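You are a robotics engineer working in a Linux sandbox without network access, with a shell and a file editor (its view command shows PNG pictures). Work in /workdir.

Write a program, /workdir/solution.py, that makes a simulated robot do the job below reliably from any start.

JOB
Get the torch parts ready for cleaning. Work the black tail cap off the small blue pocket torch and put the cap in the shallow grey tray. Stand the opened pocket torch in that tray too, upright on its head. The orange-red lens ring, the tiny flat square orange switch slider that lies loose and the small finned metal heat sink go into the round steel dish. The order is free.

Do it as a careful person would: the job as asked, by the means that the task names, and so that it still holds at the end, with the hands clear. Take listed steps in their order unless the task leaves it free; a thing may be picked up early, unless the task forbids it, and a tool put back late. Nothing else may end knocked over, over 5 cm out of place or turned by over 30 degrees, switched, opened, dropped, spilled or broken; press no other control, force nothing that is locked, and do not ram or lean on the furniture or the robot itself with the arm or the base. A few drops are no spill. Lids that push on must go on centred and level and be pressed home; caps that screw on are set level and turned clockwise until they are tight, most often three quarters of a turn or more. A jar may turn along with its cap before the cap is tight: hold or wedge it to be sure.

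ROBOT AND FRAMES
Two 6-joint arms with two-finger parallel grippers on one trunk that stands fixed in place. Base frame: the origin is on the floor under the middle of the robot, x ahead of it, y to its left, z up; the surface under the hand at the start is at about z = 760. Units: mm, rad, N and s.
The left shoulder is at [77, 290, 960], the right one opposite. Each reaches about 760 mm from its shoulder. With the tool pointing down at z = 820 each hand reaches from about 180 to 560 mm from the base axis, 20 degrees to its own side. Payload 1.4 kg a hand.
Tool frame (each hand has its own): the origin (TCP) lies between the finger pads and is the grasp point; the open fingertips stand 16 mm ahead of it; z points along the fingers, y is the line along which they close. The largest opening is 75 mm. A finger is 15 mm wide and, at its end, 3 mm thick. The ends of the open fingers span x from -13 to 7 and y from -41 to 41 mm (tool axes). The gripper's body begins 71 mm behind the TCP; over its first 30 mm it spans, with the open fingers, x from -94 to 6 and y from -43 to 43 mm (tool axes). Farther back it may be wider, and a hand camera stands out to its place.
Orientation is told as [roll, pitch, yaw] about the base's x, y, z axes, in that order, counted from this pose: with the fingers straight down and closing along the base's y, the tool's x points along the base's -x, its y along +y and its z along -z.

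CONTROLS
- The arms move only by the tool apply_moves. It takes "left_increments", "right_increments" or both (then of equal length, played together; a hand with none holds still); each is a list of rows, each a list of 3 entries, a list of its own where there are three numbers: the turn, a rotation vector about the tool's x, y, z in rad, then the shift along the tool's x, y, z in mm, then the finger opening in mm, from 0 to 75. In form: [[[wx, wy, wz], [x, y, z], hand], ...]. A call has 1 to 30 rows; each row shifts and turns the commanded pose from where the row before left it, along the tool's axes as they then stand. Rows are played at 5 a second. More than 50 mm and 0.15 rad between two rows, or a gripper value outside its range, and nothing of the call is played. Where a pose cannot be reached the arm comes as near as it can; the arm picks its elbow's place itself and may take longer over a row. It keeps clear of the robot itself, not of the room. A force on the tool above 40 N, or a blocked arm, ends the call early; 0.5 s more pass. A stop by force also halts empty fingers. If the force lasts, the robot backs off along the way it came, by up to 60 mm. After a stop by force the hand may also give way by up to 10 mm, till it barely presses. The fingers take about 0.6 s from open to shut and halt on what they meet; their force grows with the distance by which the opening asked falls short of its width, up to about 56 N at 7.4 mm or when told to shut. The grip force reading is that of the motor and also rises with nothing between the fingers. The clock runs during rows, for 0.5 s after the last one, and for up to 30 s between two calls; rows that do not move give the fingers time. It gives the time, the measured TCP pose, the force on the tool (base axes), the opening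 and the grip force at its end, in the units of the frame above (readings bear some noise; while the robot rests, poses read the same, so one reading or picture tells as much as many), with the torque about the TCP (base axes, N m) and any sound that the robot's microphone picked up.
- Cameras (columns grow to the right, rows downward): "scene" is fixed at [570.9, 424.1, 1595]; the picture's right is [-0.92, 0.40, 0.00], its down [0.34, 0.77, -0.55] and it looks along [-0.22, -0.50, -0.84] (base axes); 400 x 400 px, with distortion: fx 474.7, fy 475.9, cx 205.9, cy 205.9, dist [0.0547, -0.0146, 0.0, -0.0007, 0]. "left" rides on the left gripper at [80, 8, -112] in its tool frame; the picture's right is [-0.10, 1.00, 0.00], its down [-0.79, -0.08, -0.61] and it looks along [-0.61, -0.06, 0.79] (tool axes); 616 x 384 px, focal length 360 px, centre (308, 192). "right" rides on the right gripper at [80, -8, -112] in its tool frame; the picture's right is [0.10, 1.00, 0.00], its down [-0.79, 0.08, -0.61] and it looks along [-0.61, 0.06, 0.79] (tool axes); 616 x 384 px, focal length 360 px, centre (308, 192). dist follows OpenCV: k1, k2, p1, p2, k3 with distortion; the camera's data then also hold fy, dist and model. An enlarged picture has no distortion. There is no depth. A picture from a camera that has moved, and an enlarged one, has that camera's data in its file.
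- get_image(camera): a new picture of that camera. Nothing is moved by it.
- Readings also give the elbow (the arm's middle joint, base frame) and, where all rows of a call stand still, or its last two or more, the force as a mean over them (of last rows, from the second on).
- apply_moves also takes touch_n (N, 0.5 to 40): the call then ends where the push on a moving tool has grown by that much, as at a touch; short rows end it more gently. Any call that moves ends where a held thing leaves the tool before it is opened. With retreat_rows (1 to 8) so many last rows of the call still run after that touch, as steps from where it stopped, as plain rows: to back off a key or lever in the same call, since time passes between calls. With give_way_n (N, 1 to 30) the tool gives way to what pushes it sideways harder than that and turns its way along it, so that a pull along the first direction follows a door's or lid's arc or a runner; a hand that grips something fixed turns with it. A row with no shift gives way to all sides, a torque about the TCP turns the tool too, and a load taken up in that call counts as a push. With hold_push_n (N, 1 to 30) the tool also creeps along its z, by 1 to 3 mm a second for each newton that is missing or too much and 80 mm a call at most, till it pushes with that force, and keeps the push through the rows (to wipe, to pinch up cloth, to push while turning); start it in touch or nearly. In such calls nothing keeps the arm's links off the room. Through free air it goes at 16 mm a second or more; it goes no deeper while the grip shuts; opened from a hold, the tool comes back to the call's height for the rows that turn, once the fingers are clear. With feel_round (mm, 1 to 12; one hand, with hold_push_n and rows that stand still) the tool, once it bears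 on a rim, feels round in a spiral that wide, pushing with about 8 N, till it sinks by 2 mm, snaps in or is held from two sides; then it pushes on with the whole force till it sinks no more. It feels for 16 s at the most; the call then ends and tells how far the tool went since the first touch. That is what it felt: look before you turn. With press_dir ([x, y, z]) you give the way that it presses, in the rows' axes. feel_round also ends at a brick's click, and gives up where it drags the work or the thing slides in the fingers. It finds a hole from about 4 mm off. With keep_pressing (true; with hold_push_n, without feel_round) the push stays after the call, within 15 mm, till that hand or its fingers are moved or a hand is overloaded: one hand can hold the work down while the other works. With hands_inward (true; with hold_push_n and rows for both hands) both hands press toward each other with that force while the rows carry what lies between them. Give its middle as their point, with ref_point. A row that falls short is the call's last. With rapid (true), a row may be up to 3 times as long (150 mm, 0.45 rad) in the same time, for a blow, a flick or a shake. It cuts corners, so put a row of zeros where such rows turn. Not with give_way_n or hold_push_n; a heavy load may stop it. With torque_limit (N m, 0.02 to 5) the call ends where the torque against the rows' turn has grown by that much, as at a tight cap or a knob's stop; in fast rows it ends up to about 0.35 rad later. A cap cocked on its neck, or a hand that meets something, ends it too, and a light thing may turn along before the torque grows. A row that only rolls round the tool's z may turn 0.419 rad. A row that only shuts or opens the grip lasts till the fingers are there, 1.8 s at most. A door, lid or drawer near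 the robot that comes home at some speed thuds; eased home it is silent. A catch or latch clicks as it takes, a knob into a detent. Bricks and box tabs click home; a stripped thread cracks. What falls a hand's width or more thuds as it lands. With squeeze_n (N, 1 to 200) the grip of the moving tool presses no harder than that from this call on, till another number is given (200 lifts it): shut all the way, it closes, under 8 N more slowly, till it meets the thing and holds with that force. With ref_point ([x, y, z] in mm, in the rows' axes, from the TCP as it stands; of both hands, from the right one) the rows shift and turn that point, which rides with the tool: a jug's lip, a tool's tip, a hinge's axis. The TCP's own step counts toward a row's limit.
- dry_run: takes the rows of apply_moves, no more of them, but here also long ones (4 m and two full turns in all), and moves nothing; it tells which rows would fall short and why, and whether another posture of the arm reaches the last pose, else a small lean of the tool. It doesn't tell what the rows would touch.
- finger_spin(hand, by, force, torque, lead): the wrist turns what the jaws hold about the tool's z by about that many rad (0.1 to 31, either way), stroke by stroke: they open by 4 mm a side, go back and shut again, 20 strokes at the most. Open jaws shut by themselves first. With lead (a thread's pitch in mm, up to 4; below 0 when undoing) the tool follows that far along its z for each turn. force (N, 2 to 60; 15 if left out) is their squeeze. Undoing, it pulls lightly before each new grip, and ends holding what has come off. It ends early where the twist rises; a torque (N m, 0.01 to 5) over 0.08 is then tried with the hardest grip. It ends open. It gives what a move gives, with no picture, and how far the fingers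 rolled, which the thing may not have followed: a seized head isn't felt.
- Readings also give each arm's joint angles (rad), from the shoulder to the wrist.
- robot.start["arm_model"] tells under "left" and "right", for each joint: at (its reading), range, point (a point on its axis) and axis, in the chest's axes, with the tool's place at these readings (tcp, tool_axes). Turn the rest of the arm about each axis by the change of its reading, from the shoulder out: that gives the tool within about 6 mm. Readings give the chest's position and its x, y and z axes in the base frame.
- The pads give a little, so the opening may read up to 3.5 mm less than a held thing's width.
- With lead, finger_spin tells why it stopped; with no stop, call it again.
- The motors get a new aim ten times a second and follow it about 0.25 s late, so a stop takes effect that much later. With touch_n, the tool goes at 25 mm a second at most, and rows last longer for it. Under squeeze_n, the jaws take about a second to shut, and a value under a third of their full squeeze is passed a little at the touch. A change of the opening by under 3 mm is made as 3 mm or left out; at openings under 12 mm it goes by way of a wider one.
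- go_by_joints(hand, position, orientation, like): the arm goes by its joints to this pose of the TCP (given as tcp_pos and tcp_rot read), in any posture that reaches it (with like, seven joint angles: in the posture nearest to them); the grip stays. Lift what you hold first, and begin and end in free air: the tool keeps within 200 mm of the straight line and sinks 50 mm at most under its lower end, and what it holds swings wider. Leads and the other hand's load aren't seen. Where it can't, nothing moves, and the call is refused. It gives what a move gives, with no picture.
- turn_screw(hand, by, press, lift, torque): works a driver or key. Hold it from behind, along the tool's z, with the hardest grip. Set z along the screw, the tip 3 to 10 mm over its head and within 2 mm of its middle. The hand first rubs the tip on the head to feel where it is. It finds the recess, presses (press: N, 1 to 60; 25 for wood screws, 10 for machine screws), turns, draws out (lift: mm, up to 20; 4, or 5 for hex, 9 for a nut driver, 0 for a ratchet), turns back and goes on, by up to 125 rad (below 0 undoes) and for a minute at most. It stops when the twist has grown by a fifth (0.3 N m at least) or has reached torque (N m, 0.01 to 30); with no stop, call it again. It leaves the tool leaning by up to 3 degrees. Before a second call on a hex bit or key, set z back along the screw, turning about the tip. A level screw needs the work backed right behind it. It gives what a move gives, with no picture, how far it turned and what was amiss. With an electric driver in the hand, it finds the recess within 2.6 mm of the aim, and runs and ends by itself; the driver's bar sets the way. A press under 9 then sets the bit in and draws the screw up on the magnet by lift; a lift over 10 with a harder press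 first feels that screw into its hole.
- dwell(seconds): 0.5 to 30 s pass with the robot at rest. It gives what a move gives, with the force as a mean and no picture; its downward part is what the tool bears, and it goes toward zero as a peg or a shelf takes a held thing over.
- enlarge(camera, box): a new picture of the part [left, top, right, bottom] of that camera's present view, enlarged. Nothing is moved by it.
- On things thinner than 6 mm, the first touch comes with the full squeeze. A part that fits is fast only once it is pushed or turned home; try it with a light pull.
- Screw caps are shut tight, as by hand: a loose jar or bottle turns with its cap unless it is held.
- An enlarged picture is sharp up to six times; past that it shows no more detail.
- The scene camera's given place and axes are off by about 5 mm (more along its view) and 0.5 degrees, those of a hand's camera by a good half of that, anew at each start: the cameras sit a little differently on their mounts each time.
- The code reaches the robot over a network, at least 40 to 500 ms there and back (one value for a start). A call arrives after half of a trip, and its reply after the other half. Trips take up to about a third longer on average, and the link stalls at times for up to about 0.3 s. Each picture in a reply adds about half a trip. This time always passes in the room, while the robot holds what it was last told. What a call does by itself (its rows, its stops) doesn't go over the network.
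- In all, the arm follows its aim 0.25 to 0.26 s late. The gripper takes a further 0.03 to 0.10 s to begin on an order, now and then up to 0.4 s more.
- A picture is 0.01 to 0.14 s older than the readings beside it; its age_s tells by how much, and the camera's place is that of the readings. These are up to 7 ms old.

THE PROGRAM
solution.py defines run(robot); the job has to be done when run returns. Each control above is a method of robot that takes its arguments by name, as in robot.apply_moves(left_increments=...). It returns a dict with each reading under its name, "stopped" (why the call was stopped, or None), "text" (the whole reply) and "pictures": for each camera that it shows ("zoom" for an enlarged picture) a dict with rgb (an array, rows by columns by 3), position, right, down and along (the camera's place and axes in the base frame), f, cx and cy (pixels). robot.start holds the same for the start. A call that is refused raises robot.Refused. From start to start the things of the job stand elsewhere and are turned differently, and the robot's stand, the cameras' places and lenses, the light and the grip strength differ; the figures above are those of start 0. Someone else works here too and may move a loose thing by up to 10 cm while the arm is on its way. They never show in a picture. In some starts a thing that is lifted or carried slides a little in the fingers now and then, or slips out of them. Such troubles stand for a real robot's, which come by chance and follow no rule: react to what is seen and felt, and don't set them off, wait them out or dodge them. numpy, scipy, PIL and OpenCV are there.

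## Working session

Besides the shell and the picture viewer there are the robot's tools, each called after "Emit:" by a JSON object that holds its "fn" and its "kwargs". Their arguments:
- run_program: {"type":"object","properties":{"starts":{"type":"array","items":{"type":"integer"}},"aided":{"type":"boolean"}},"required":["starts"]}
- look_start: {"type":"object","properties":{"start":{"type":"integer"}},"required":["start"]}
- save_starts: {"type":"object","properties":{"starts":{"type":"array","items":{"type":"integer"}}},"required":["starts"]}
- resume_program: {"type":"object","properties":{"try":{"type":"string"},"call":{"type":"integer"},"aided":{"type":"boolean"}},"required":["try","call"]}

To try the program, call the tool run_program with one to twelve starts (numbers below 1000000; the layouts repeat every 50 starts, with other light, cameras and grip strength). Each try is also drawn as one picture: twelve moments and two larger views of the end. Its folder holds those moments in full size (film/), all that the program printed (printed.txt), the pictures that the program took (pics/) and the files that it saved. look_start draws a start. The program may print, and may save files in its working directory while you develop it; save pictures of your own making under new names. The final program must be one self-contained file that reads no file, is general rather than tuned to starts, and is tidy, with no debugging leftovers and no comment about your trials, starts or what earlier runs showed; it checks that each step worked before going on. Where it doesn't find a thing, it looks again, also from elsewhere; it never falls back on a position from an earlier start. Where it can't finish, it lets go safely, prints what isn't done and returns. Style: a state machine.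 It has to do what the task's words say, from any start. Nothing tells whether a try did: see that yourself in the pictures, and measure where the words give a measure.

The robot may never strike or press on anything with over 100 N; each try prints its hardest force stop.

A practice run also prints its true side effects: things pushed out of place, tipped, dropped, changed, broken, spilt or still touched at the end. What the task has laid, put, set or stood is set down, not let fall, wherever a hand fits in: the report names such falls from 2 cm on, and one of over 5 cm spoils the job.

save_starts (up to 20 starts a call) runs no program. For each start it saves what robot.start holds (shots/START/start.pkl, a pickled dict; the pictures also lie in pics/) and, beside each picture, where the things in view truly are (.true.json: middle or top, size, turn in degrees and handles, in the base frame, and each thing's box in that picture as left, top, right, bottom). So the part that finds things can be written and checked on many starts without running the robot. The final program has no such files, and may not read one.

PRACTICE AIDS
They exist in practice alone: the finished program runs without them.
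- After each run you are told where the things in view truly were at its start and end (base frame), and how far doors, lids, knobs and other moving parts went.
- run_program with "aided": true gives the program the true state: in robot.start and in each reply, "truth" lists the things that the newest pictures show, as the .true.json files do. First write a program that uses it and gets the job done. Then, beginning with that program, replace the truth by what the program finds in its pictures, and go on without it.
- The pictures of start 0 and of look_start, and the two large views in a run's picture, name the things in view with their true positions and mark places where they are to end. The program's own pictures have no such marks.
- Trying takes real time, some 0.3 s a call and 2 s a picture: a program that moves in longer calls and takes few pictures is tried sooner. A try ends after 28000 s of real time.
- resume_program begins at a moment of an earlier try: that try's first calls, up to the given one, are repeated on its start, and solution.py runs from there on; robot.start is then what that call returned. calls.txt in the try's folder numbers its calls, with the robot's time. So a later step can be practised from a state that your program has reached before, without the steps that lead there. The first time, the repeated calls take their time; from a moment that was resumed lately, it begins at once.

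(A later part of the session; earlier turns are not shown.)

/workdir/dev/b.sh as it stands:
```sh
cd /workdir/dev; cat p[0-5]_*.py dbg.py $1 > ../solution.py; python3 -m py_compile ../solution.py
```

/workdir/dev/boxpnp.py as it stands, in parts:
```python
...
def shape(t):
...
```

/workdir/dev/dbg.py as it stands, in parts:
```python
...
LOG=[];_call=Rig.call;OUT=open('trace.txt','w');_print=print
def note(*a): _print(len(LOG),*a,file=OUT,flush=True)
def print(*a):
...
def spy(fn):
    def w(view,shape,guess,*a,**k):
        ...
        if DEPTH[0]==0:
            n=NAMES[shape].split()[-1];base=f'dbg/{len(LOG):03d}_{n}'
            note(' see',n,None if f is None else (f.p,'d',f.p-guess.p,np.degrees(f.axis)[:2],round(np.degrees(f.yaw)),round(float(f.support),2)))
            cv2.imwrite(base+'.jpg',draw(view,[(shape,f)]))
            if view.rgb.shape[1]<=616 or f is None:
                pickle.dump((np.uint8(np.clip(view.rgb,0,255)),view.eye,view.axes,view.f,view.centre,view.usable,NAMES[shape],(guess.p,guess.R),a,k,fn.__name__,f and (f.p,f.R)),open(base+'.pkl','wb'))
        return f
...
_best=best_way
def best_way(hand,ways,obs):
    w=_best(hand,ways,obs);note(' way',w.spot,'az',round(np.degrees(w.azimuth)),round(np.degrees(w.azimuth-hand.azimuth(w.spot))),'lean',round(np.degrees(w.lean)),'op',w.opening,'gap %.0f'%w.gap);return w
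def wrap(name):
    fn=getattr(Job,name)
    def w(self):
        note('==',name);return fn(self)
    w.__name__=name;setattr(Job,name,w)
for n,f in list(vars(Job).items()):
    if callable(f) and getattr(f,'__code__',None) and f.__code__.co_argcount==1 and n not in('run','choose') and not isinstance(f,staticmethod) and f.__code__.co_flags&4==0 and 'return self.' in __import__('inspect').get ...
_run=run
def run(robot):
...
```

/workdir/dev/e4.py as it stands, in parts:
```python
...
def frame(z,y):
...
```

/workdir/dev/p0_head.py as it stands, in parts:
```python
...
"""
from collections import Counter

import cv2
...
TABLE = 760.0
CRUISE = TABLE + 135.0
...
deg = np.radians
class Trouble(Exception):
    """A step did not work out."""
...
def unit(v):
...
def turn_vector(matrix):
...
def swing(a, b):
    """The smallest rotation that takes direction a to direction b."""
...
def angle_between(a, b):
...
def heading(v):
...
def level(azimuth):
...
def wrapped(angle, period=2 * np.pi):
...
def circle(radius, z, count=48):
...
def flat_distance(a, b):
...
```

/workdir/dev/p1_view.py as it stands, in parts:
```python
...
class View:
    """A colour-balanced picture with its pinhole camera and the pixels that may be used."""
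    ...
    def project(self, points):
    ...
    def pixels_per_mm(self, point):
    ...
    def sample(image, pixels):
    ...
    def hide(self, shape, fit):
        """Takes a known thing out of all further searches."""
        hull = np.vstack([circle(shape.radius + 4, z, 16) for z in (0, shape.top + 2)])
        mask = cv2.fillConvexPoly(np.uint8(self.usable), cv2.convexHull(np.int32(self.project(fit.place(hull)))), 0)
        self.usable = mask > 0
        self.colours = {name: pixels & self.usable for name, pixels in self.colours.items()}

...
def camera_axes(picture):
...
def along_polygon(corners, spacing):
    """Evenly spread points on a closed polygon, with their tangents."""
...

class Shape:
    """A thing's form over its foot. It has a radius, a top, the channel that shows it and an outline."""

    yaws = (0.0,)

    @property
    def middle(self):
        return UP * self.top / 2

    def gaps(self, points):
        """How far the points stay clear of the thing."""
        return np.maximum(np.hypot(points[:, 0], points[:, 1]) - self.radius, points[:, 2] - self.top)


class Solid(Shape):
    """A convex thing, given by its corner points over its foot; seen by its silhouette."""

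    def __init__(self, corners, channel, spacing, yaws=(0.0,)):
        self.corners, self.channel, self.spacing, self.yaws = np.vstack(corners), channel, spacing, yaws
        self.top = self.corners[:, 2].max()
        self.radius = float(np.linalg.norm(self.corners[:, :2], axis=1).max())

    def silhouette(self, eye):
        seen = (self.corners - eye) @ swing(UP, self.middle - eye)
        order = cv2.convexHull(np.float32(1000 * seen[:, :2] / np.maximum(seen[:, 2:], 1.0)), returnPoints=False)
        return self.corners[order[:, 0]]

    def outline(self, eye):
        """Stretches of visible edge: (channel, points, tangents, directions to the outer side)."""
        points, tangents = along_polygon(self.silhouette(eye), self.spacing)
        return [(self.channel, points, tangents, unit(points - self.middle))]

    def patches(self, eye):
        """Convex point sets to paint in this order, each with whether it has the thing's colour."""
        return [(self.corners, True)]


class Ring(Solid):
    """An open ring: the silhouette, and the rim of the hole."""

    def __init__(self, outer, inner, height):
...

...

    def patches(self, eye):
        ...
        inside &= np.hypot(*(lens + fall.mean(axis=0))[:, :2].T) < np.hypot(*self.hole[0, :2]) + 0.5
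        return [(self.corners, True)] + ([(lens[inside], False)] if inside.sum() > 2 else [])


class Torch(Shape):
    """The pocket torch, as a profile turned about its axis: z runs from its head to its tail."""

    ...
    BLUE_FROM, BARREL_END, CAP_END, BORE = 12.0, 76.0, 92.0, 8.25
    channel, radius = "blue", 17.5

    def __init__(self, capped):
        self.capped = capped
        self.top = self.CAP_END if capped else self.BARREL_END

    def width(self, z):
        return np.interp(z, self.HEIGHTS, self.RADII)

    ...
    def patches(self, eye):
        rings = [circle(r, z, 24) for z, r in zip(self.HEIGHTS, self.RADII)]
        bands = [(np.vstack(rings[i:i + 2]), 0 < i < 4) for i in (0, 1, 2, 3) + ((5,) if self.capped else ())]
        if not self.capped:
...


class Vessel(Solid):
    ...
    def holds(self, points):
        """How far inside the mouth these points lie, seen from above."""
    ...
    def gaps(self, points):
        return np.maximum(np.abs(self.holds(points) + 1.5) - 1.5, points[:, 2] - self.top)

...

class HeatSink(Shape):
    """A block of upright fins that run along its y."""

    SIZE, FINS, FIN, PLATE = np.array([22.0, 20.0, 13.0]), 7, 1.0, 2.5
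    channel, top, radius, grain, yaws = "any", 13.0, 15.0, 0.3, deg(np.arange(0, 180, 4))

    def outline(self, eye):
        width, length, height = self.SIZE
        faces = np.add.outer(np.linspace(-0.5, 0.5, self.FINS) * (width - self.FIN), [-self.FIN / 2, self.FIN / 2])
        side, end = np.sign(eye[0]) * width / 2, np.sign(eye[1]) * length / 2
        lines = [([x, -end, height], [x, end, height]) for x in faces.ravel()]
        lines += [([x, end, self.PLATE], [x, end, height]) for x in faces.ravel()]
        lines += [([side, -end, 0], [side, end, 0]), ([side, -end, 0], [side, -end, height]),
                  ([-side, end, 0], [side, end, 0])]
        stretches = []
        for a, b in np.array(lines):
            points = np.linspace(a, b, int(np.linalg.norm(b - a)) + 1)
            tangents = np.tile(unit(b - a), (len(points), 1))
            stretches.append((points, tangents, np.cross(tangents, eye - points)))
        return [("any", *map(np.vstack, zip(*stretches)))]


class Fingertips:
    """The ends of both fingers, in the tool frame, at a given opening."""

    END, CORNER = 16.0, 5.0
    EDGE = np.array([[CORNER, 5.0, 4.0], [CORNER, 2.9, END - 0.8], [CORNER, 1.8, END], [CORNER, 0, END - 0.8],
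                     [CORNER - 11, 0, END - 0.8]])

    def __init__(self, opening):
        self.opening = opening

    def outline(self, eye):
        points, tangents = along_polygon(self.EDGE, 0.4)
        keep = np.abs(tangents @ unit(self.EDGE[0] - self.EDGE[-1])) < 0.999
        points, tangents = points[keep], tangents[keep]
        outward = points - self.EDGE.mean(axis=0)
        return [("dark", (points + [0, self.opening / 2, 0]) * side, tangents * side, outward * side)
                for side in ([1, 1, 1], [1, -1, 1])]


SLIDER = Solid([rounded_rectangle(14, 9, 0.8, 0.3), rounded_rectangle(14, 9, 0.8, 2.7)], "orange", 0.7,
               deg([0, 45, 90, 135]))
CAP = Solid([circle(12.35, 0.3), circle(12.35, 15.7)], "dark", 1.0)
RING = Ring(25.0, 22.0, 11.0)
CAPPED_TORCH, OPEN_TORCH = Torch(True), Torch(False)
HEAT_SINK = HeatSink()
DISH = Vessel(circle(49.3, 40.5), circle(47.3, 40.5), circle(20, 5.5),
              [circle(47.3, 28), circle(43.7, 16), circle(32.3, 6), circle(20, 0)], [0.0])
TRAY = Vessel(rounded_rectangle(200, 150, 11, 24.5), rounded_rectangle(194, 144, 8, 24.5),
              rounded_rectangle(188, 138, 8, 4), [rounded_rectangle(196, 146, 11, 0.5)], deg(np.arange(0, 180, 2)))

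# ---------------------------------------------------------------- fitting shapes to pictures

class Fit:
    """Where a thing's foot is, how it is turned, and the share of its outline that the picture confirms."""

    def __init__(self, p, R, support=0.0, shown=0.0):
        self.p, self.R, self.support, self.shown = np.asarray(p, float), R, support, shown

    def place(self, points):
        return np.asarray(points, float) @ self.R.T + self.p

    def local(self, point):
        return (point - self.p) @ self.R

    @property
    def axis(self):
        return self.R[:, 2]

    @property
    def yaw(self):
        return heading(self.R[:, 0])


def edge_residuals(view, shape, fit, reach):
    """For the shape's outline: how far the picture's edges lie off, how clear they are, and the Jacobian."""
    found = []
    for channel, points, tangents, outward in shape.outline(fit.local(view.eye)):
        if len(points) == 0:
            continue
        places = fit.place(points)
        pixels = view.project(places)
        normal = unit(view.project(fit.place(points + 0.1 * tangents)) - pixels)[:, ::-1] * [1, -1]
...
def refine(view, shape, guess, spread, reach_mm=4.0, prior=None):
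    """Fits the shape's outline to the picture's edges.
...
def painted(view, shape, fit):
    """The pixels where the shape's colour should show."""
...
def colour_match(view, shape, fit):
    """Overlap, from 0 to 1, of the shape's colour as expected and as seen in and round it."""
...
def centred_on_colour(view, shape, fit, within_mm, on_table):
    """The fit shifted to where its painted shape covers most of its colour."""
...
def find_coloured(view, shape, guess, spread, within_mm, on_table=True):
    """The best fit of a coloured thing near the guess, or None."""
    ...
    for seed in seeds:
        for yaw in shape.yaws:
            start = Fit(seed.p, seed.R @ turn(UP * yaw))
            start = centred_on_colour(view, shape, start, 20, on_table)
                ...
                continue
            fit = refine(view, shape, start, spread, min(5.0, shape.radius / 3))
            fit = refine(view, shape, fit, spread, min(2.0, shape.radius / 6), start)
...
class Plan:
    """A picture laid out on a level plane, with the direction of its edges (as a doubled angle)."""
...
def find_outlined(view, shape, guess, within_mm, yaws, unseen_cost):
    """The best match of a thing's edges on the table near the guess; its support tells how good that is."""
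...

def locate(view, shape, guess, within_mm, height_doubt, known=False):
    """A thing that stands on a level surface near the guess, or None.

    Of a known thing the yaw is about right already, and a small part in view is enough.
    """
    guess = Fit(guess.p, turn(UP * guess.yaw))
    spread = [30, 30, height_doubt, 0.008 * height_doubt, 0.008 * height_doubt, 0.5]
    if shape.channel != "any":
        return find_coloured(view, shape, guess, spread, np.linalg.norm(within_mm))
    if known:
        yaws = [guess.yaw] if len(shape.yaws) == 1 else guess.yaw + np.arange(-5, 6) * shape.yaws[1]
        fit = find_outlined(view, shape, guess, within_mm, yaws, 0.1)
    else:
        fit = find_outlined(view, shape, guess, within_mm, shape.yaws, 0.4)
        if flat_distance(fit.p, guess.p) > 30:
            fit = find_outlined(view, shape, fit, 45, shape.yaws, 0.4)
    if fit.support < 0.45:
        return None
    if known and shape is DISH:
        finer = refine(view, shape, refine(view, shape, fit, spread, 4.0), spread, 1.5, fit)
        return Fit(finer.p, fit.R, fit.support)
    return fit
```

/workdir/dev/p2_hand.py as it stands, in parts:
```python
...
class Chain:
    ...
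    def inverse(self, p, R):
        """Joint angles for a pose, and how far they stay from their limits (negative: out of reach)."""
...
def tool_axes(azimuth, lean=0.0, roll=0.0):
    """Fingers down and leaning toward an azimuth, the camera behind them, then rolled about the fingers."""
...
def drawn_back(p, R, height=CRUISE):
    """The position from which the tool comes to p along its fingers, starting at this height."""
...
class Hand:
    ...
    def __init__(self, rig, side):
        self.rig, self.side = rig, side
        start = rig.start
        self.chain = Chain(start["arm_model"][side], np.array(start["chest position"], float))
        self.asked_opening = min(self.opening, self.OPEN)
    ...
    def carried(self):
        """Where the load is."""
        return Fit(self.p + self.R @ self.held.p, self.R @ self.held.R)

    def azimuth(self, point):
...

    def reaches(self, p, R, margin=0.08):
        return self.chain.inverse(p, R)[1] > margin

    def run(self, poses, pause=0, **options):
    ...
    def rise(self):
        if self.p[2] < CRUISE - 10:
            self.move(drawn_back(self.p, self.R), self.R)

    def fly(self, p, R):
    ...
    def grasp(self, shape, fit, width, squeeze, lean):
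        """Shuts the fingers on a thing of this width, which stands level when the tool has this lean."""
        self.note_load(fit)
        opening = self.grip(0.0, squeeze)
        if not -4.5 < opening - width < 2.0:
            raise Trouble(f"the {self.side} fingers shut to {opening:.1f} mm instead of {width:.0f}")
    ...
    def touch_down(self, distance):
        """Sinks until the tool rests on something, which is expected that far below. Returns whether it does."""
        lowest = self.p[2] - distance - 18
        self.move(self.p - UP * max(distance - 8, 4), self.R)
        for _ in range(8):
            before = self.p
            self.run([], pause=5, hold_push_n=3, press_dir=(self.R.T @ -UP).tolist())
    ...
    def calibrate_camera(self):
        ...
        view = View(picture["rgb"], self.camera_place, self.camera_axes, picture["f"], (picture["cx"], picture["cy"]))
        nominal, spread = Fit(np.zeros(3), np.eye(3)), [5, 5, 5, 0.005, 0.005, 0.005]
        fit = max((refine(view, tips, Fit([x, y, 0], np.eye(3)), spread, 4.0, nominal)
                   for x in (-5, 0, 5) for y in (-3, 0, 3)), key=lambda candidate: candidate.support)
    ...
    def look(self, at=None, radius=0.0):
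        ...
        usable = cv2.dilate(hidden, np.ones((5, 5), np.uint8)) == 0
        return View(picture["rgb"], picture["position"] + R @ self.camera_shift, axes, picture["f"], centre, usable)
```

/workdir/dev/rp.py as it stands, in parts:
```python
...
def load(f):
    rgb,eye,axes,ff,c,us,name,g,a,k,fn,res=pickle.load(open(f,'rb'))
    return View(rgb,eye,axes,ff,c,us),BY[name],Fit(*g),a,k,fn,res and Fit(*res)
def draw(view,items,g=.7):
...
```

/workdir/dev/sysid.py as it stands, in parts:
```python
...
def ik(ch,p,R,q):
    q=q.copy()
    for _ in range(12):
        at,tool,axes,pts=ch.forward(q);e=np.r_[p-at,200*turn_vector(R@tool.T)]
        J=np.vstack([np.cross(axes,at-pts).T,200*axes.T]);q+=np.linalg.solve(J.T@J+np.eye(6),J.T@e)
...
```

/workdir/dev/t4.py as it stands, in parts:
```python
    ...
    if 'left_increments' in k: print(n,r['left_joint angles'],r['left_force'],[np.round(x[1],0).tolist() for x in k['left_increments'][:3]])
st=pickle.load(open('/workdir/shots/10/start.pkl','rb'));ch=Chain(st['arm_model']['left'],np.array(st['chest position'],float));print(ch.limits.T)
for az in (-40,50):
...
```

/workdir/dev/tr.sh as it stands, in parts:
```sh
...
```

```bash
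cd /workdir/dev
cat > t6.py <<'E'
from sysid import *
def show(d,h,name,a,b):
    L=log('/workdir/runs/'+d)
    for n in range(a,b+1):
        c,k,r=L[n-1]
        if c!='apply_moves' or h+'_increments' not in k: continue
        t=[t for t in r['truth'] if t['name']==name];p,R=pose(r,h)
        print(n,len(k[h+'_increments']),p.round(0),'op',r[h+'_opening'],r[h+'_grasp_force'],r['clock'],t and ((R.T@(t[0]['centre']-p)).round(1),t[0].get('tilt'),t[0]['centre']),r['stopped'] or '',[l for l in r['text'].split('\n') if 'sound' in l or 'hear' in l])
if __name__=='__main__':
  for s in (17,18):
    L=log(f'/workdir/runs/017_start{s}');n=[i+1 for i,(c,k,r) in enumerate(L) if r.get('stopped')][0]
    show(f'017_start{s}','right','pocket torch',n-3,n+2)
  L=log(f'/workdir/runs/017_start15');n=[i+1 for i,(c,k,r) in enumerate(L) if r.get('stopped')][0]
  show('017_start15','left','switch cap',125,n+1)
E
python3 t6.py | cut -c1-260
```

```text
18 3 [473. -80. 854.] op 74.9 0.1 27.2 (array([33.6, -9.2, 44.4]), 0, [474.0, -90.0, 798.0])  []
20 2 [474. -80. 852.] op 23.8 44.2 30.5 (array([32.7, -8.6, 42.7]), 0, [474.0, -90.0, 798.0])  []
21 5 [463. -86. 925.] op 0.0 39.5 33.0 (array([ 20.5,  54.9, 164.4]), 94, [505.0, -6.0, 776.0]) stopped in row 5 (right hand): the held thing left the tool; the commanded pose is now the measured one []
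23 2 [463. -86. 925.] op 20.1 0.2 35.7 (array([ 20.5,  54.9, 164.6]), 94, [505.0, -6.0, 776.0])  []
47 2 [ 571. -131.  841.] op 75.0 0.1 42.8 (array([18.2,  2.4, 38.8]), 0, [571.0, -127.0, 798.0])  []
49 2 [ 572. -131.  843.] op 23.7 41.4 45.2 (array([19.9,  3.3, 40.3]), 1, [571.0, -127.0, 798.0])  []
50 5 [ 558. -137.  912.] op 0.0 0.1 47.2 (array([ 94.9, -68.3, 103.2]), 94, [543.0, -211.0, 776.0]) stopped in row 5 (right hand): the held thing left the tool; the commanded pose is now the measured one []
52 2 [ 558. -137.  913.] op 20.1 0.1 49.3 (array([ 93.8, -71.1, 103.8]), 94, [545.0, -213.0, 776.0])  []
132 2 [455. -25. 860.] op 74.5 0.2 194.7 (array([118.7, -41.7, -10.5]), 0, [453.0, 54.0, 761.0])  []
133 5 [447.  37. 904.] op 74.5 0.1 196.5 (array([120.5, -43.4,  65.7]), 0, [453.0, 54.0, 761.0])  []
134 26 [221. 423. 977.] op 74.5 0.1 202.4 (array([  24.2, -432. ,  223.1]), 0, [453.0, 54.0, 761.0])  []
160 23 [423.  72. 897.] op 38.8 0.1 240.0 (array([  0.5,  -5.3, 140.7]), 0, [453.0, 54.0, 761.0])  []
162 7 [444.  72. 784.] op 38.8 0.2 242.7 (array([-10.9,  -9.3,  26.2]), 0, [453.0, 54.0, 761.0])  []
164 3 [456.  62. 781.] op 38.8 0.0 244.5 (array([ 3.7, -8.3, 19.9]), 0, [453.0, 54.0, 761.0])  []
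165 2 [457.  62. 776.] op 38.8 0.1 245.6 (array([ 2.7, -9.1, 15.3]), 0, [453.0, 54.0, 761.0])  []
166 5 [456.  62. 773.] op 38.8 0.2 247.4 (array([ 1.5, -8.3, 12.3]), 0, [453.0, 54.0, 761.0])  []
167 5 [456.  62. 773.] op 38.8 0.1 249.1 (array([ 1.5, -8.3, 12.3]), 0, [453.0, 54.0, 761.0])  []
169 2 [459.  64. 773.] op 13.3 15.9 252.9 (array([ 2.5, -8.4, 10.7]), 0, [455.0, 57.0, 762.0])  []
170 3 [458.  62. 804.] op 13.3 15.4 255.2 (array([ 3.2, -9.5, 11.1]), 1, [453.0, 54.0, 792.0])  []
171 6 [438.  76. 892.] op 13.3 15.9 257.5 (array([  2.7, -10.4,  11.8]), 1, [433.0, 67.0, 880.0])  []
172 5 [504. 155. 922.] op 13.3 16.3 259.3 (array([ 3.6, -8.2,  7.9]), 6, [501.0, 147.0, 913.0])  []
175 20 [222. 417. 982.] op 13.3 16.0 265.8 (array([-0.7, 10.2, 16.3]), 14, [216.0, 426.0, 966.0])  []
186 20 [500. 159. 918.] op 13.3 16.3 280.5 (array([ 4.2, -5.2,  9.7]), 6, [498.0, 154.0, 908.0])  []
189 20 [224. 418. 978.] op 13.3 16.1 286.8 (array([-0.7,  9.6, 16.6]), 14, [219.0, 426.0, 961.0])  []
200 20 [360. 370. 963.] op 0.0 7.2 299.1 (array([180.7, 156.3, 939.3]), 79, [272.0, 507.0, 8.0]) stopped in row 8 (left hand): the held thing left the tool; the commanded pose is now the measured one ['heard: thud, thud']
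201 2 [360. 370. 963.] op 20.1 0.0 300.4 (array([178.4, 149.5, 940.6]), 90, [276.0, 501.0, 7.0])  []
```

```bash
cd /workdir; grep -h "see dish None" -H runs/017_*/trace.txt runs/016_*/trace.txt| tr '\n' ' '; sh dev/tr.sh 17 19 | sed -n '/== put_part/,$p' | grep 'dish\|way' | head -8;  sh dev/tr.sh 17 15 | sed -n '/== put_part/,$p' | grep 'dish\|way' | head -6
```

```text
runs/017_start15/trace.txt:173  see dish None runs/017_start15/trace.txt:187  see dish None runs/017_start19/trace.txt:162  see dish None runs/017_start19/trace.txt:176  see dish None runs/017_start19/trace.txt:189  see dish None runs/017_start19/trace.txt:202  see dish None runs/017_start20/trace.txt:201  see dish None runs/016_start1/trace.txt:247  see dish None runs/016_start4/trace.txt:249  see dish None 157 way 649.9 14.2 766.5 az -26 0 lean 45 op 17.0 gap 5
160 see dish 627. 24.1 743.6 d -18.4 7.7 -16.4 0. 0. 0 0.46
162 see dish None
162 >> put_part: the steel dish is not where it was
172 see dish 645.4 16.4 760. d 140.4 56.4 0. 0. 0. 0 0.79
174 way 649.9 14.2 766.5 az -26 0 lean 45 op 17.0 gap 5
176 see dish None
176 >> put_part: the steel dish is not where it was
170 way 621.6 116.8 766.5 az -18 0 lean 35 op 22.3 gap 12
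173 see dish None
173 >> put_part: the steel dish is not where it was
182 see dish 613. 119.6 760. d 108. 159.6 0. 0. 0. 0 0.74
185 way 621.6 116.8 766.5 az -18 0 lean 35 op 22.3 gap 12
187 see dish None
```

```bash
cd /workdir; python3 dev/m.py /tmp/m.png 3 0.8 runs/017_start15/dbg/173_dish.jpg runs/017_start19/dbg/{160,162,176}_dish.jpg runs/017_start20/dbg/201_dish.jpg runs/016_start1/dbg/247_dish.jpg
```

```text
(no output)
```

View /tmp/m.png

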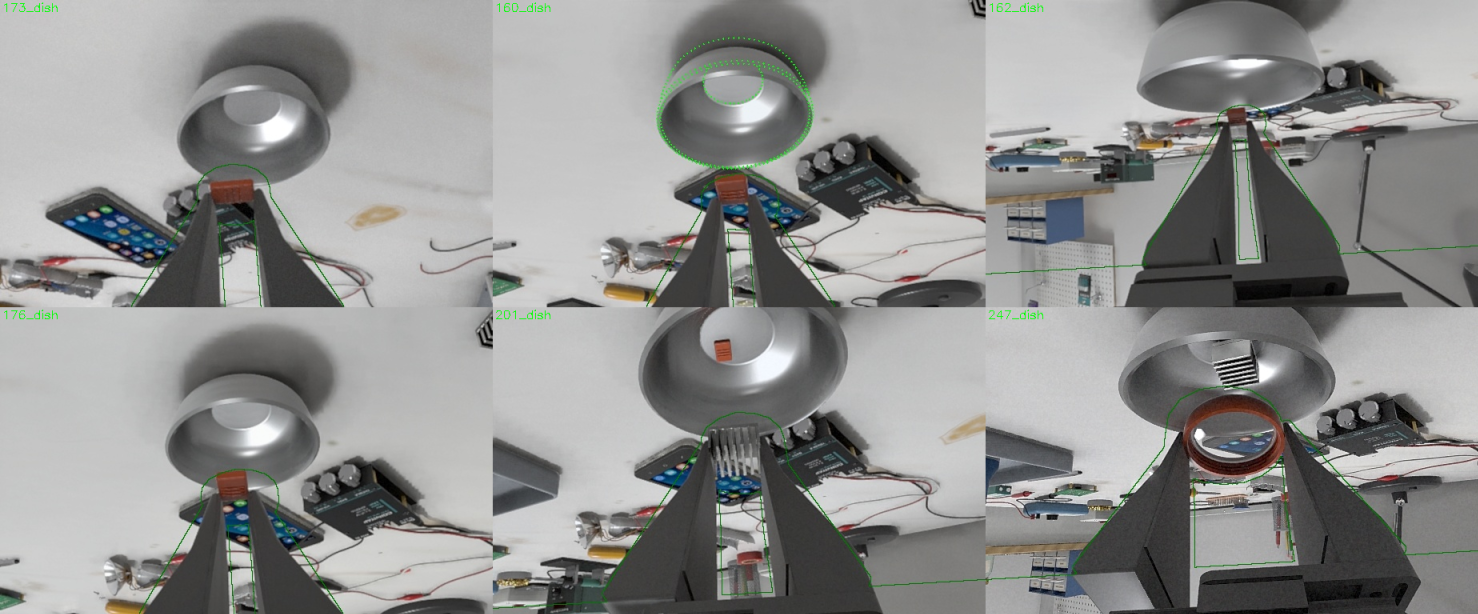

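```bash
cd /workdir/dev; cat > t7.py <<'E'
from rp import *
from multiprocessing import Pool
def one(f):
    v,sh,g,a,k,fn,res=load(f)
    if v.eye[2]>1200: return None
    within=a[0];g=Fit(g.p,turn(UP*g.yaw));out=[]
    for dz in (-14,-7,0,7,14,21):
        gg=Fit(g.p+UP*dz,g.R)
        yaws=[g.yaw] if len(sh.yaws)==1 else g.yaw+np.arange(-5,6)*sh.yaws[1]
        r=find_outlined(v,sh,gg,within+10,yaws,.1);out.append(r)
    b=max(out,key=lambda r:r.support)
    sp=[30,30,6,.048,.048,.5]
    r=refine(v,sh,refine(v,sh,b,sp,4.0),sp,1.5,b) if sh is DISH else b
    d=f.split('/dbg')[0];n=int(f.split('/')[-1][:3]);t=truth(d,n,TN[sh])
    return f,within,[round(x.support,2) for x in out],round(float(r.support),2),(r.p-np.r_[t['centre'][:2],760]).round(0),res and (res.p-np.r_[t['centre'][:2],760]).round(0)
if __name__=='__main__':
    R=[r for r in Pool(os.cpu_count()).map(one,sorted(glob.glob(f'/workdir/runs/01[67]_*/dbg/*_{sys.argv[1]}.pkl'))) if r]
    print(len(R),'best template pct',np.percentile([max(r[2]) for r in R],[0,5,25,50]),'old',np.percentile([r[2][2] for r in R],[0,5,25,50]),'refined',np.percentile([r[3] for r in R],[0,5,25,50]))
    for r in sorted(R,key=lambda r:r[2][2])[:16]: print(r[0][14:].replace('/dbg',''),*r[1:])
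E
nproc; python3 t7.py dish; python3 t7.py sink | head -10
```

```text
2
91 best template pct [0.45 0.55 0.67 0.74] old [0.4  0.43 0.62 0.72] refined [0.15 0.47 0.56 0.6 ]
016_start1/247_dish.pkl 20 [0.33, 0.38, 0.4, 0.51, 0.58, 0.3] 0.47 [ 4. -8.  9.] None
017_start11/237_dish.pkl 20 [0.33, 0.53, 0.42, 0.36, 0.31, 0.19] 0.49 [-0. -5.  4.] [-0. -5.  3.]
017_start15/187_dish.pkl 45 [0.54, 0.48, 0.42, 0.36, 0.35, 0.38] 0.61 [-10.   5. -16.] None
017_start19/176_dish.pkl 45 [0.58, 0.48, 0.42, 0.43, 0.44, 0.41] 0.54 [ -5.   9. -17.] None
017_start19/189_dish.pkl 45 [0.58, 0.48, 0.43, 0.42, 0.44, 0.41] 0.57 [ -6.  10. -16.] None
017_start19/202_dish.pkl 45 [0.59, 0.48, 0.43, 0.41, 0.45, 0.41] 0.58 [ -7.  10. -16.] None
017_start15/173_dish.pkl 45 [0.55, 0.49, 0.44, 0.36, 0.33, 0.36] 0.61 [ -9.   7. -16.] None
017_start19/162_dish.pkl 20 [0.19, 0.43, 0.45, 0.37, 0.29, 0.2] 0.64 [  2.   4. -12.] None
017_start20/201_dish.pkl 20 [0.56, 0.71, 0.45, 0.32, 0.23, 0.27] 0.62 [  4. -11.   3.] None
017_start19/160_dish.pkl 45 [0.53, 0.45, 0.47, 0.39, 0.41, 0.35] 0.58 [ -6.  10. -18.] [ -9.  12. -16.]
016_start4/246_dish.pkl 45 [0.56, 0.53, 0.5, 0.48, 0.47, 0.45] 0.23 [ -1.   7. -18.] [-8. 11. -7.]
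016_start1/244_dish.pkl 45 [0.51, 0.51, 0.51, 0.52, 0.52, 0.53] 0.67 [-8. -3. 27.] [-2. -9. -4.]
016_start1/270_dish.pkl 20 [0.44, 0.64, 0.51, 0.45, 0.28, 0.17] 0.47 [ 3. -6.  9.] [ 3. -6.  9.]
017_start20/220_dish.pkl 20 [0.49, 0.69, 0.51, 0.32, 0.24, 0.28] 0.6 [  5. -11.   3.] [  3. -10.   4.]
016_start1/268_dish.pkl 45 [0.55, 0.54, 0.53, 0.51, 0.54, 0.52] 0.63 [ 20. -13.  -6.] [ 5. -8. 12.]
017_start20/265_dish.pkl 20 [0.47, 0.56, 0.54, 0.34, 0.29, 0.29] 0.6 [ 3. -9.  5.] [ 1. -9.  6.]
46 best template pct [0.09 0.59 0.65 0.7 ] old [0.09 0.55 0.62 0.67] refined [0.09 0.59 0.65 0.7 ]
016_start8/193_sink.pkl 20 [0.08, 0.09, 0.09, 0.09, 0.09, 0.09] 0.09 [-32.  99.   0.] None
017_start20/194_sink.pkl 15 [0.53, 0.53, 0.52, 0.39, 0.38, 0.31] 0.53 [ 6. -0. -6.] [ 0. -1.  1.]
016_start5/196_sink.pkl 15 [0.59, 0.61, 0.55, 0.39, 0.35, 0.28] 0.61 [ 5. -7. -8.] [-3. -2. -1.]
016_start5/189_sink.pkl 20 [0.58, 0.61, 0.56, 0.43, 0.39, 0.33] 0.61 [ 1. -6. -7.] [-5. -2.  0.]
017_start14/190_sink.pkl 15 [0.69, 0.65, 0.56, 0.47, 0.43, 0.37] 0.69 [ 14.  -4. -15.] [ 1. -0. -1.]
017_start16/163_sink.pkl 45 [0.61, 0.61, 0.57, 0.54, 0.48, 0.42] 0.61 [ 4. -9. -7.] [ 2. -7.  0.]
017_start20/185_sink.pkl 20 [0.55, 0.55, 0.59, 0.44, 0.39, 0.36] 0.59 [ 4. -4.  0.] [ 4. -4.  0.]
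016_start8/230_sink.pkl 15 [0.58, 0.58, 0.61, 0.52, 0.43, 0.37] 0.61 [ 1. -4.  2.] [ 1. -4.  2.]
017_start16/170_sink.pkl 15 [0.57, 0.55, 0.61, 0.42, 0.34, 0.28] 0.61 [ 1. -3.  0.] [ 1. -4.  0.]
```

```bash
cd /workdir/dev; cat > t7.py <<'E'
from rp import *
from multiprocessing import Pool
import time
def one(f):
    v,sh,g,a,k,fn,res=load(f)
    if v.eye[2]>1200: return None
    within=a[0];g=Fit(g.p,turn(UP*g.yaw));out=[];t0=time.time()
    sp=[30,30,8,.06,.06,.5]
    for dz in (-18,-9,0,9,18):
        gg=Fit(g.p+UP*dz,g.R)
        b=find_outlined(v,sh,gg,within+10,[0.],.1)
        r=refine(v,sh,refine(v,sh,b,sp,5.0),sp,2,b);r.t=b.support;out.append(r)
    r=max(out,key=lambda r:r.support+.5*r.t)
    d=f.split('/dbg')[0];n=int(f.split('/')[-1][:3]);t=truth(d,n,TN[sh])
    return f,within,[round(float(x.support),2) for x in out],round(r.t,2),round(float(r.support),2),(r.p-np.r_[t['centre'][:2],760]).round(0),np.degrees(r.axis[:2]).round(0),t['size'],round(time.time()-t0,1),label(draw(v,[(sh,r)]),f[14:])
if __name__=='__main__':
    R=[r for r in Pool(2).map(one,sorted(glob.glob(f'/workdir/runs/01[67]_*/dbg/*_{sys.argv[1]}.pkl'))) if r]
    print(len(R),'template',np.percentile([r[3] for r in R],[0,5,25,50]),'refined',np.percentile([r[4] for r in R],[0,5,25,50]),{tuple(r[7]) for r in R},np.percentile([r[5] for r in R],[0,5,50,95,100],axis=0).T)
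    R.sort(key=lambda r:r[4])
    for r in R[:9]: print(r[0][14:].replace('/dbg',''),*r[1:7],r[8])
    sheet([r[-1] for r in R[:9]],3,s=.7)
E
python3 t7.py dish
```

```text
91 template [0.45 0.53 0.64 0.72] refined [0.19 0.47 0.56 0.61] {(100.0, 98.0, 41.0)} [[-17.   -6.5   2.    8.   20. ]
 [-19.  -11.   -3.    8.5  15. ]
 [-26.  -16.5   2.   10.   23. ]]
016_start4/270_dish.pkl 45 [0.19, 0.16, 0.15, 0.15, 0.17] 0.54 0.19 [ -1.   7. -22.] [-6.  1.] 0.2
016_start4/246_dish.pkl 45 [0.22, 0.25, 0.14, 0.12, 0.14] 0.54 0.25 [ -1.   8. -17.] [-6.  3.] 0.2
016_start7/257_dish.pkl 45 [0.31, 0.34, 0.24, 0.3, 0.26] 0.66 0.34 [-17.  15. -26.] [1. 4.] 0.2
017_start11/148_dish.pkl 20 [0.42, 0.46, 0.47, 0.46, 0.27] 0.57 0.47 [ 3. -5.  2.] [0. 4.] 0.2
017_start11/191_dish.pkl 20 [0.27, 0.48, 0.47, 0.41, 0.29] 0.63 0.47 [-0. -5.  3.] [0. 3.] 0.2
017_start14/262_dish.pkl 20 [0.31, 0.39, 0.47, 0.34, 0.3] 0.62 0.47 [ 2.  1. -0.] [ 0. -0.] 0.2
016_start1/144_dish.pkl 20 [0.56, 0.48, 0.49, 0.47, 0.33] 0.71 0.49 [ 5. -8. 10.] [-2. -1.] 0.2
016_start10/137_dish.pkl 20 [0.41, 0.46, 0.49, 0.59, 0.21] 0.76 0.49 [ 8. -8.  7.] [-2. -2.] 0.2
017_start11/237_dish.pkl 20 [0.27, 0.49, 0.46, 0.31, 0.24] 0.47 0.49 [-0. -5.  3.] [1. 3.] 0.2
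```

View /tmp/m.png

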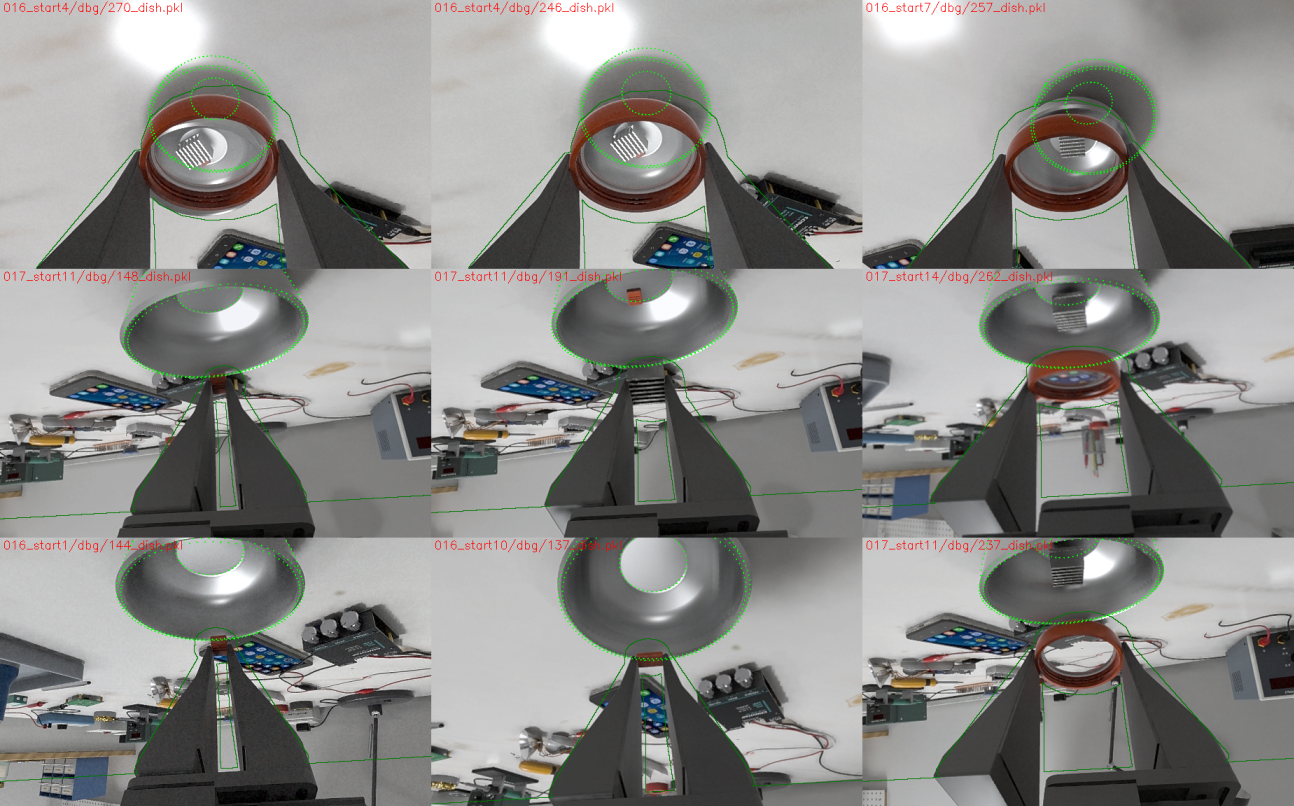

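```bash
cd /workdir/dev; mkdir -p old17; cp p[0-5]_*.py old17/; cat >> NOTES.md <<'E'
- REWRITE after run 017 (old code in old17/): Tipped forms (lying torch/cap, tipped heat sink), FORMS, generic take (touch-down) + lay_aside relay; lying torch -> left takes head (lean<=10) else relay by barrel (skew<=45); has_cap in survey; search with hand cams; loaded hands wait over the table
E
python3 - <<'E'
s=open('p1_view.py').read()
# Fit moves to the geometry part
a=s.index('class Fit:');b=s.index('def edge_residuals')
s=s[:a]+s[b:]
h=open('p0_head.py').read().rstrip('\n')+'''


class Fit:
    """Where a thing's foot is, how it is turned, and how well a picture confirms that."""

    def __init__(self, p, R=np.eye(3), support=0.0, shown=0.0):
        self.p, self.R, self.support, self.shown = np.asarray(p, float), R, support, shown

    def place(self, points):
        return np.asarray(points, float) @ self.R.T + self.p

    def local(self, points):
        return (points - self.p) @ self.R

    def carrying(self, inner):
        """The pose of something whose pose is given in this one's frame."""
        return Fit(self.place(inner.p), self.R @ inner.R)

    @property
    def axis(self):
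        return self.R[:, 2]

    @property
    def yaw(self):
        return heading(self.R[:, 0])


'''
open('p0_head.py','w').write(h)
s=s.replace('''        hull = np.vstack([circle(shape.radius + 4, z, 16) for z in (0, shape.top + 2)])
        mask = cv2.fillConvexPoly(np.uint8(self.usable), cv2.convexHull(np.int32(self.project(fit.place(hull)))), 0)
        self.usable = mask > 0
''','''        pixels = self.project(fit.place(shape.hull + 4 * unit(shape.hull - shape.middle)))
        self.usable = cv2.fillConvexPoly(np.uint8(self.usable), cv2.convexHull(np.int32(pixels)), 0) > 0
''')
a=s.index('class Shape:');b=s.index('class Ring(')
s=s[:a]+'''class Shape:
    """A thing's form over its foot: the points of its hull, the channel that shows it and its distinct yaws."""

    def __init__(self, hull, channel, yaws=(0.0,)):
        self.hull, self.channel, self.yaws = np.vstack(hull), channel, yaws
        self.top = self.hull[:, 2].max()
        self.radius = float(np.linalg.norm(self.hull[:, :2], axis=1).max())
        self.middle = UP * self.top / 2
        self.thing, self.posture = self, Fit(np.zeros(3))

    @property
    def round(self):
        return len(self.yaws) == 1

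    def gaps(self, points):
        """How far the points stay clear of the thing."""
        return np.maximum(np.hypot(points[:, 0], points[:, 1]) - self.radius,
                          np.abs(points[:, 2] - self.top / 2) - self.top / 2)


class Solid(Shape):
    """A convex thing, seen by its silhouette."""

    def __init__(self, hull, channel, spacing, yaws=(0.0,)):
        super().__init__(hull, channel, yaws)
        self.spacing = spacing

    def silhouette(self, eye):
        seen = (self.hull - eye) @ swing(UP, self.middle - eye)
        order = cv2.convexHull(np.float32(1000 * seen[:, :2] / np.maximum(seen[:, 2:], 1.0)), returnPoints=False)
        return self.hull[order[:, 0]]

    def outline(self, eye):
        """Stretches of visible edge: (channel, points, tangents, directions to the outer side)."""
        points, tangents = along_polygon(self.silhouette(eye), self.spacing)
        return [(self.channel, points, tangents, unit(points - self.middle))]

    def patches(self, eye):
        """Convex point sets to paint in this order, each with whether it has the thing's colour."""
        return [(self.hull, True)]


'''+s[b:]
s=s.replace("return [(self.corners, True)] + (","return [(self.hull, True)] + (")
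s=s.replace('''    channel, radius = "blue", 17.5

    def __init__(self, capped):
        self.capped = capped
        self.top = self.CAP_END if capped else self.BARREL_END
''','''
    def __init__(self, capped):
        self.rings = [circle(r, z, 24) for z, r in zip(self.HEIGHTS, self.RADII)]
        super().__init__(self.rings if capped else self.rings[:-1], "blue")
        self.capped, self.middle = capped, UP * 42.0
''')
s=s.replace('''        rings = [circle(r, z, 24) for z, r in zip(self.HEIGHTS, self.RADII)]
        bands = [(np.vstack(rings[i:i + 2])''','''        bands = [(np.vstack(self.rings[i:i + 2])''')
s=s.replace("return np.maximum(np.abs(self.holds(points) + 1.5) - 1.5, points[:, 2] - self.top)","return np.maximum(np.abs(self.holds(points) + 1.5) - 1.5, points[:, 2] - self.top)")
a=s.index('class HeatSink(');b=s.index('class Fingertips')
s=s[:a]+'''class HeatSink(Shape):
    """A block of upright fins that run along its y."""

    SIZE, FINS, FIN, PLATE = np.array([22.0, 20.0, 13.0]), 7, 1.0, 2.5
    grain = 0.3

    def __init__(self):
        x, y, z = self.SIZE * [0.5, 0.5, 1]
        super().__init__([[a, b, c] for a in (-x, x) for b in (-y, y) for c in (0, z)], "any",
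                         deg(np.arange(0, 180, 4)))
        flanks = np.add.outer(np.linspace(-1, 1, self.FINS) * (x - self.FIN / 2), [-self.FIN / 2, self.FIN / 2]).ravel()

        def border(*corners):
            return list(zip(corners, corners[1:] + corners[:1]))

        self.faces = [(UP, [([a, -y, z], [a, y, z]) for a in flanks]),
                      (-UP, border([-x, -y, 0], [x, -y, 0], [x, y, 0], [-x, y, 0]))]
        for s in (-1, 1):
            ends = [([a, s * y, self.PLATE], [a, s * y, z]) for a in flanks] + [([-x, s * y, 0], [x, s * y, 0])]
            side = border([s * x, -y, 0], [s * x, y, 0], [s * x, y, z], [s * x, -y, z])
            self.faces += [([0, s, 0], ends), ([s, 0, 0], side)]

    def outline(self, eye):
        stretches = []
        for normal, lines in self.faces:
            if (eye - lines[0][0]) @ normal > 0:
                for a, b in np.array(lines):
                    points = np.linspace(a, b, int(np.linalg.norm(b - a)) + 1)
                    tangents = np.tile(unit(b - a), (len(points), 1))
                    stretches.append((points, tangents, np.cross(tangents, eye - points)))
        return [("any", *map(np.vstack, zip(*stretches)))]


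class Tipped(Shape):
    """A thing that has been turned over by a rotation vector (in degrees). Its foot is under its middle."""

    def __init__(self, thing, rotation, yaws):
        R = turn(deg(rotation))
        posture = Fit(np.r_[-(R @ thing.middle)[:2], -(thing.hull @ R[2]).min()], R)
        super().__init__([posture.place(thing.hull)], thing.channel, deg(yaws))
        self.thing, self.posture = thing, posture

    @property
    def grain(self):
        return self.thing.grain

    def gaps(self, points):
        return self.thing.gaps(self.posture.local(points))

    def outline(self, eye):
        return [(channel, self.posture.place(points), tangents @ self.posture.R.T, outward @ self.posture.R.T)
                for channel, points, tangents, outward in self.thing.outline(self.posture.local(eye))]

    def patches(self, eye):
        return [(self.posture.place(points), coloured)
                for points, coloured in self.thing.patches(self.posture.local(eye))]


'''+s[b:]
s=s.replace('''

# ---------------------------------------------------------------- fitting''','''
# The forms in which each thing can rest, the usual one first.
FORMS = {thing: [thing] for thing in (SLIDER, CAP, RING, CAPPED_TORCH, OPEN_TORCH, HEAT_SINK, DISH, TRAY)}
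FORMS[CAP].append(Tipped(CAP, [0, 90, 0], range(0, 180, 20)))
FORMS[CAPPED_TORCH].append(Tipped(CAPPED_TORCH, [0, 94, 0], range(0, 360, 12)))
FORMS[OPEN_TORCH].append(Tipped(OPEN_TORCH, [0, 95, 0], range(0, 360, 12)))
FORMS[HEAT_SINK] += [Tipped(HEAT_SINK, rotation, range(0, span, 4))
                     for rotation, span in (([90, 0, 0], 360), ([0, 90, 0], 360), ([0, 180, 0], 180))]


# ---------------------------------------------------------------- fitting''')
old=s[s.index("        for yaw in shape.yaws:\n            start = Fit(seed.p"):s.index("            fit = refine(view, shape, start, spread, min(5.0")]
s=s.replace(old,'''        starts = [centred_on_colour(view, shape, Fit(seed.p, seed.R @ turn(UP * yaw)), 20, on_table)
                  for yaw in shape.yaws]
        matches = np.array([colour_match(view, shape, start) for start in starts])
        for start in (starts[i] for i in np.argsort(-matches)[:5] if matches[i] > 0.2):
''')
a=s.index('def locate(')
s=s[:a]+'''def locate(view, shape, guess, within_mm, height_doubt, known=False):
    """A thing that rests on a level surface near the guess, or None.

    Of a known thing the yaw is about right already, and a small part in view is enough.
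    """
    guess = Fit(guess.p, turn(UP * guess.yaw))
    spread = [30, 30, height_doubt, 0.008 * height_doubt, 0.008 * height_doubt, 0.5]
    if shape.channel != "any":
        return find_coloured(view, shape, guess, spread, np.linalg.norm(within_mm))
    if known:
        yaws = [guess.yaw] if shape.round else guess.yaw + np.arange(-5, 6) * shape.yaws[1]
        heights = height_doubt * np.linspace(-3, 3, 5) if isinstance(shape, Vessel) else [0.0]
        fits = [find_outlined(view, shape, Fit(guess.p + UP * z, guess.R), within_mm, yaws, 0.1) for z in heights]
        if shape is DISH:
            finer = [refine(view, shape, refine(view, shape, fit, spread, 5.0), spread, 2.0, fit) for fit in fits]
            fits = [Fit(b.p, a.R, (a.support + 2 * b.support) / 3) for a, b in zip(fits, finer)]
        fit = max(fits, key=lambda candidate: candidate.support)
    else:
        fit = find_outlined(view, shape, guess, within_mm, shape.yaws, 0.4)
        if flat_distance(fit.p, guess.p) > 30:
            fit = find_outlined(view, shape, fit, 45, shape.yaws, 0.4)
    return fit if fit.support > 0.44 else None


'''
open('p1_view.py','w').write(s)
E
cat > p3_scene.py <<'E'
# ---------------------------------------------------------------- finding things on the table

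AREA_LOW, AREA_HIGH = np.array([260.0, -540.0]), np.array([750.0, 460.0])
AREA_MIDDLE = np.r_[(AREA_LOW + AREA_HIGH) / 2, TABLE]


class Overview:
    """The fixed camera."""

    PIXELS_PER_MM = 1.15

    def __init__(self, rig):
        self.rig = rig
        picture = rig.start["pictures"]["scene"]
        self.whole, self.size = self.view_of(picture), np.array(picture["rgb"].shape[1::-1])

    @staticmethod
    def view_of(picture):
        return View(picture["rgb"], picture["position"], camera_axes(picture), picture["f"],
                    (picture["cx"], picture["cy"]))

    def look(self, at=None, radius=0.0):
        """A close-up round a point, or else a view of the whole work area."""
        if at is None:
            return self.mosaic()
        half = radius * self.whole.pixels_per_mm(at)
        box = box_round(self.whole.project(at) + [[-half], [half]], self.size, 1 / 6)
        return self.view_of(self.rig.picture("scene", box))

    def mosaic(self):
        """One sharp view, put together from enlarged pictures."""
        whole = self.rig.picture("scene")["rgb"]
        corners = [[x, y, TABLE] for x in (AREA_LOW[0], AREA_HIGH[0]) for y in (AREA_LOW[1], AREA_HIGH[1])]
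        pixels = np.clip(self.whole.project(corners), 0, self.size)
        low, high = pixels.min(axis=0), pixels.max(axis=0)
        zoom = max(self.PIXELS_PER_MM / self.whole.pixels_per_mm(AREA_MIDDLE), 1.0)
        side = np.floor(self.size / zoom)
        f = self.whole.f * zoom
        centre = (self.whole.centre - low) * zoom
        canvas = np.zeros((*np.int32((high - low) * zoom)[::-1], 4), np.uint8)
        counts = np.ceil((high - low) / (side - 4)).astype(int)
        for cell in np.ndindex(*counts):
            corner = np.clip(low - 2 + np.array(cell) * (side - 4), 0, self.size - side).astype(int)
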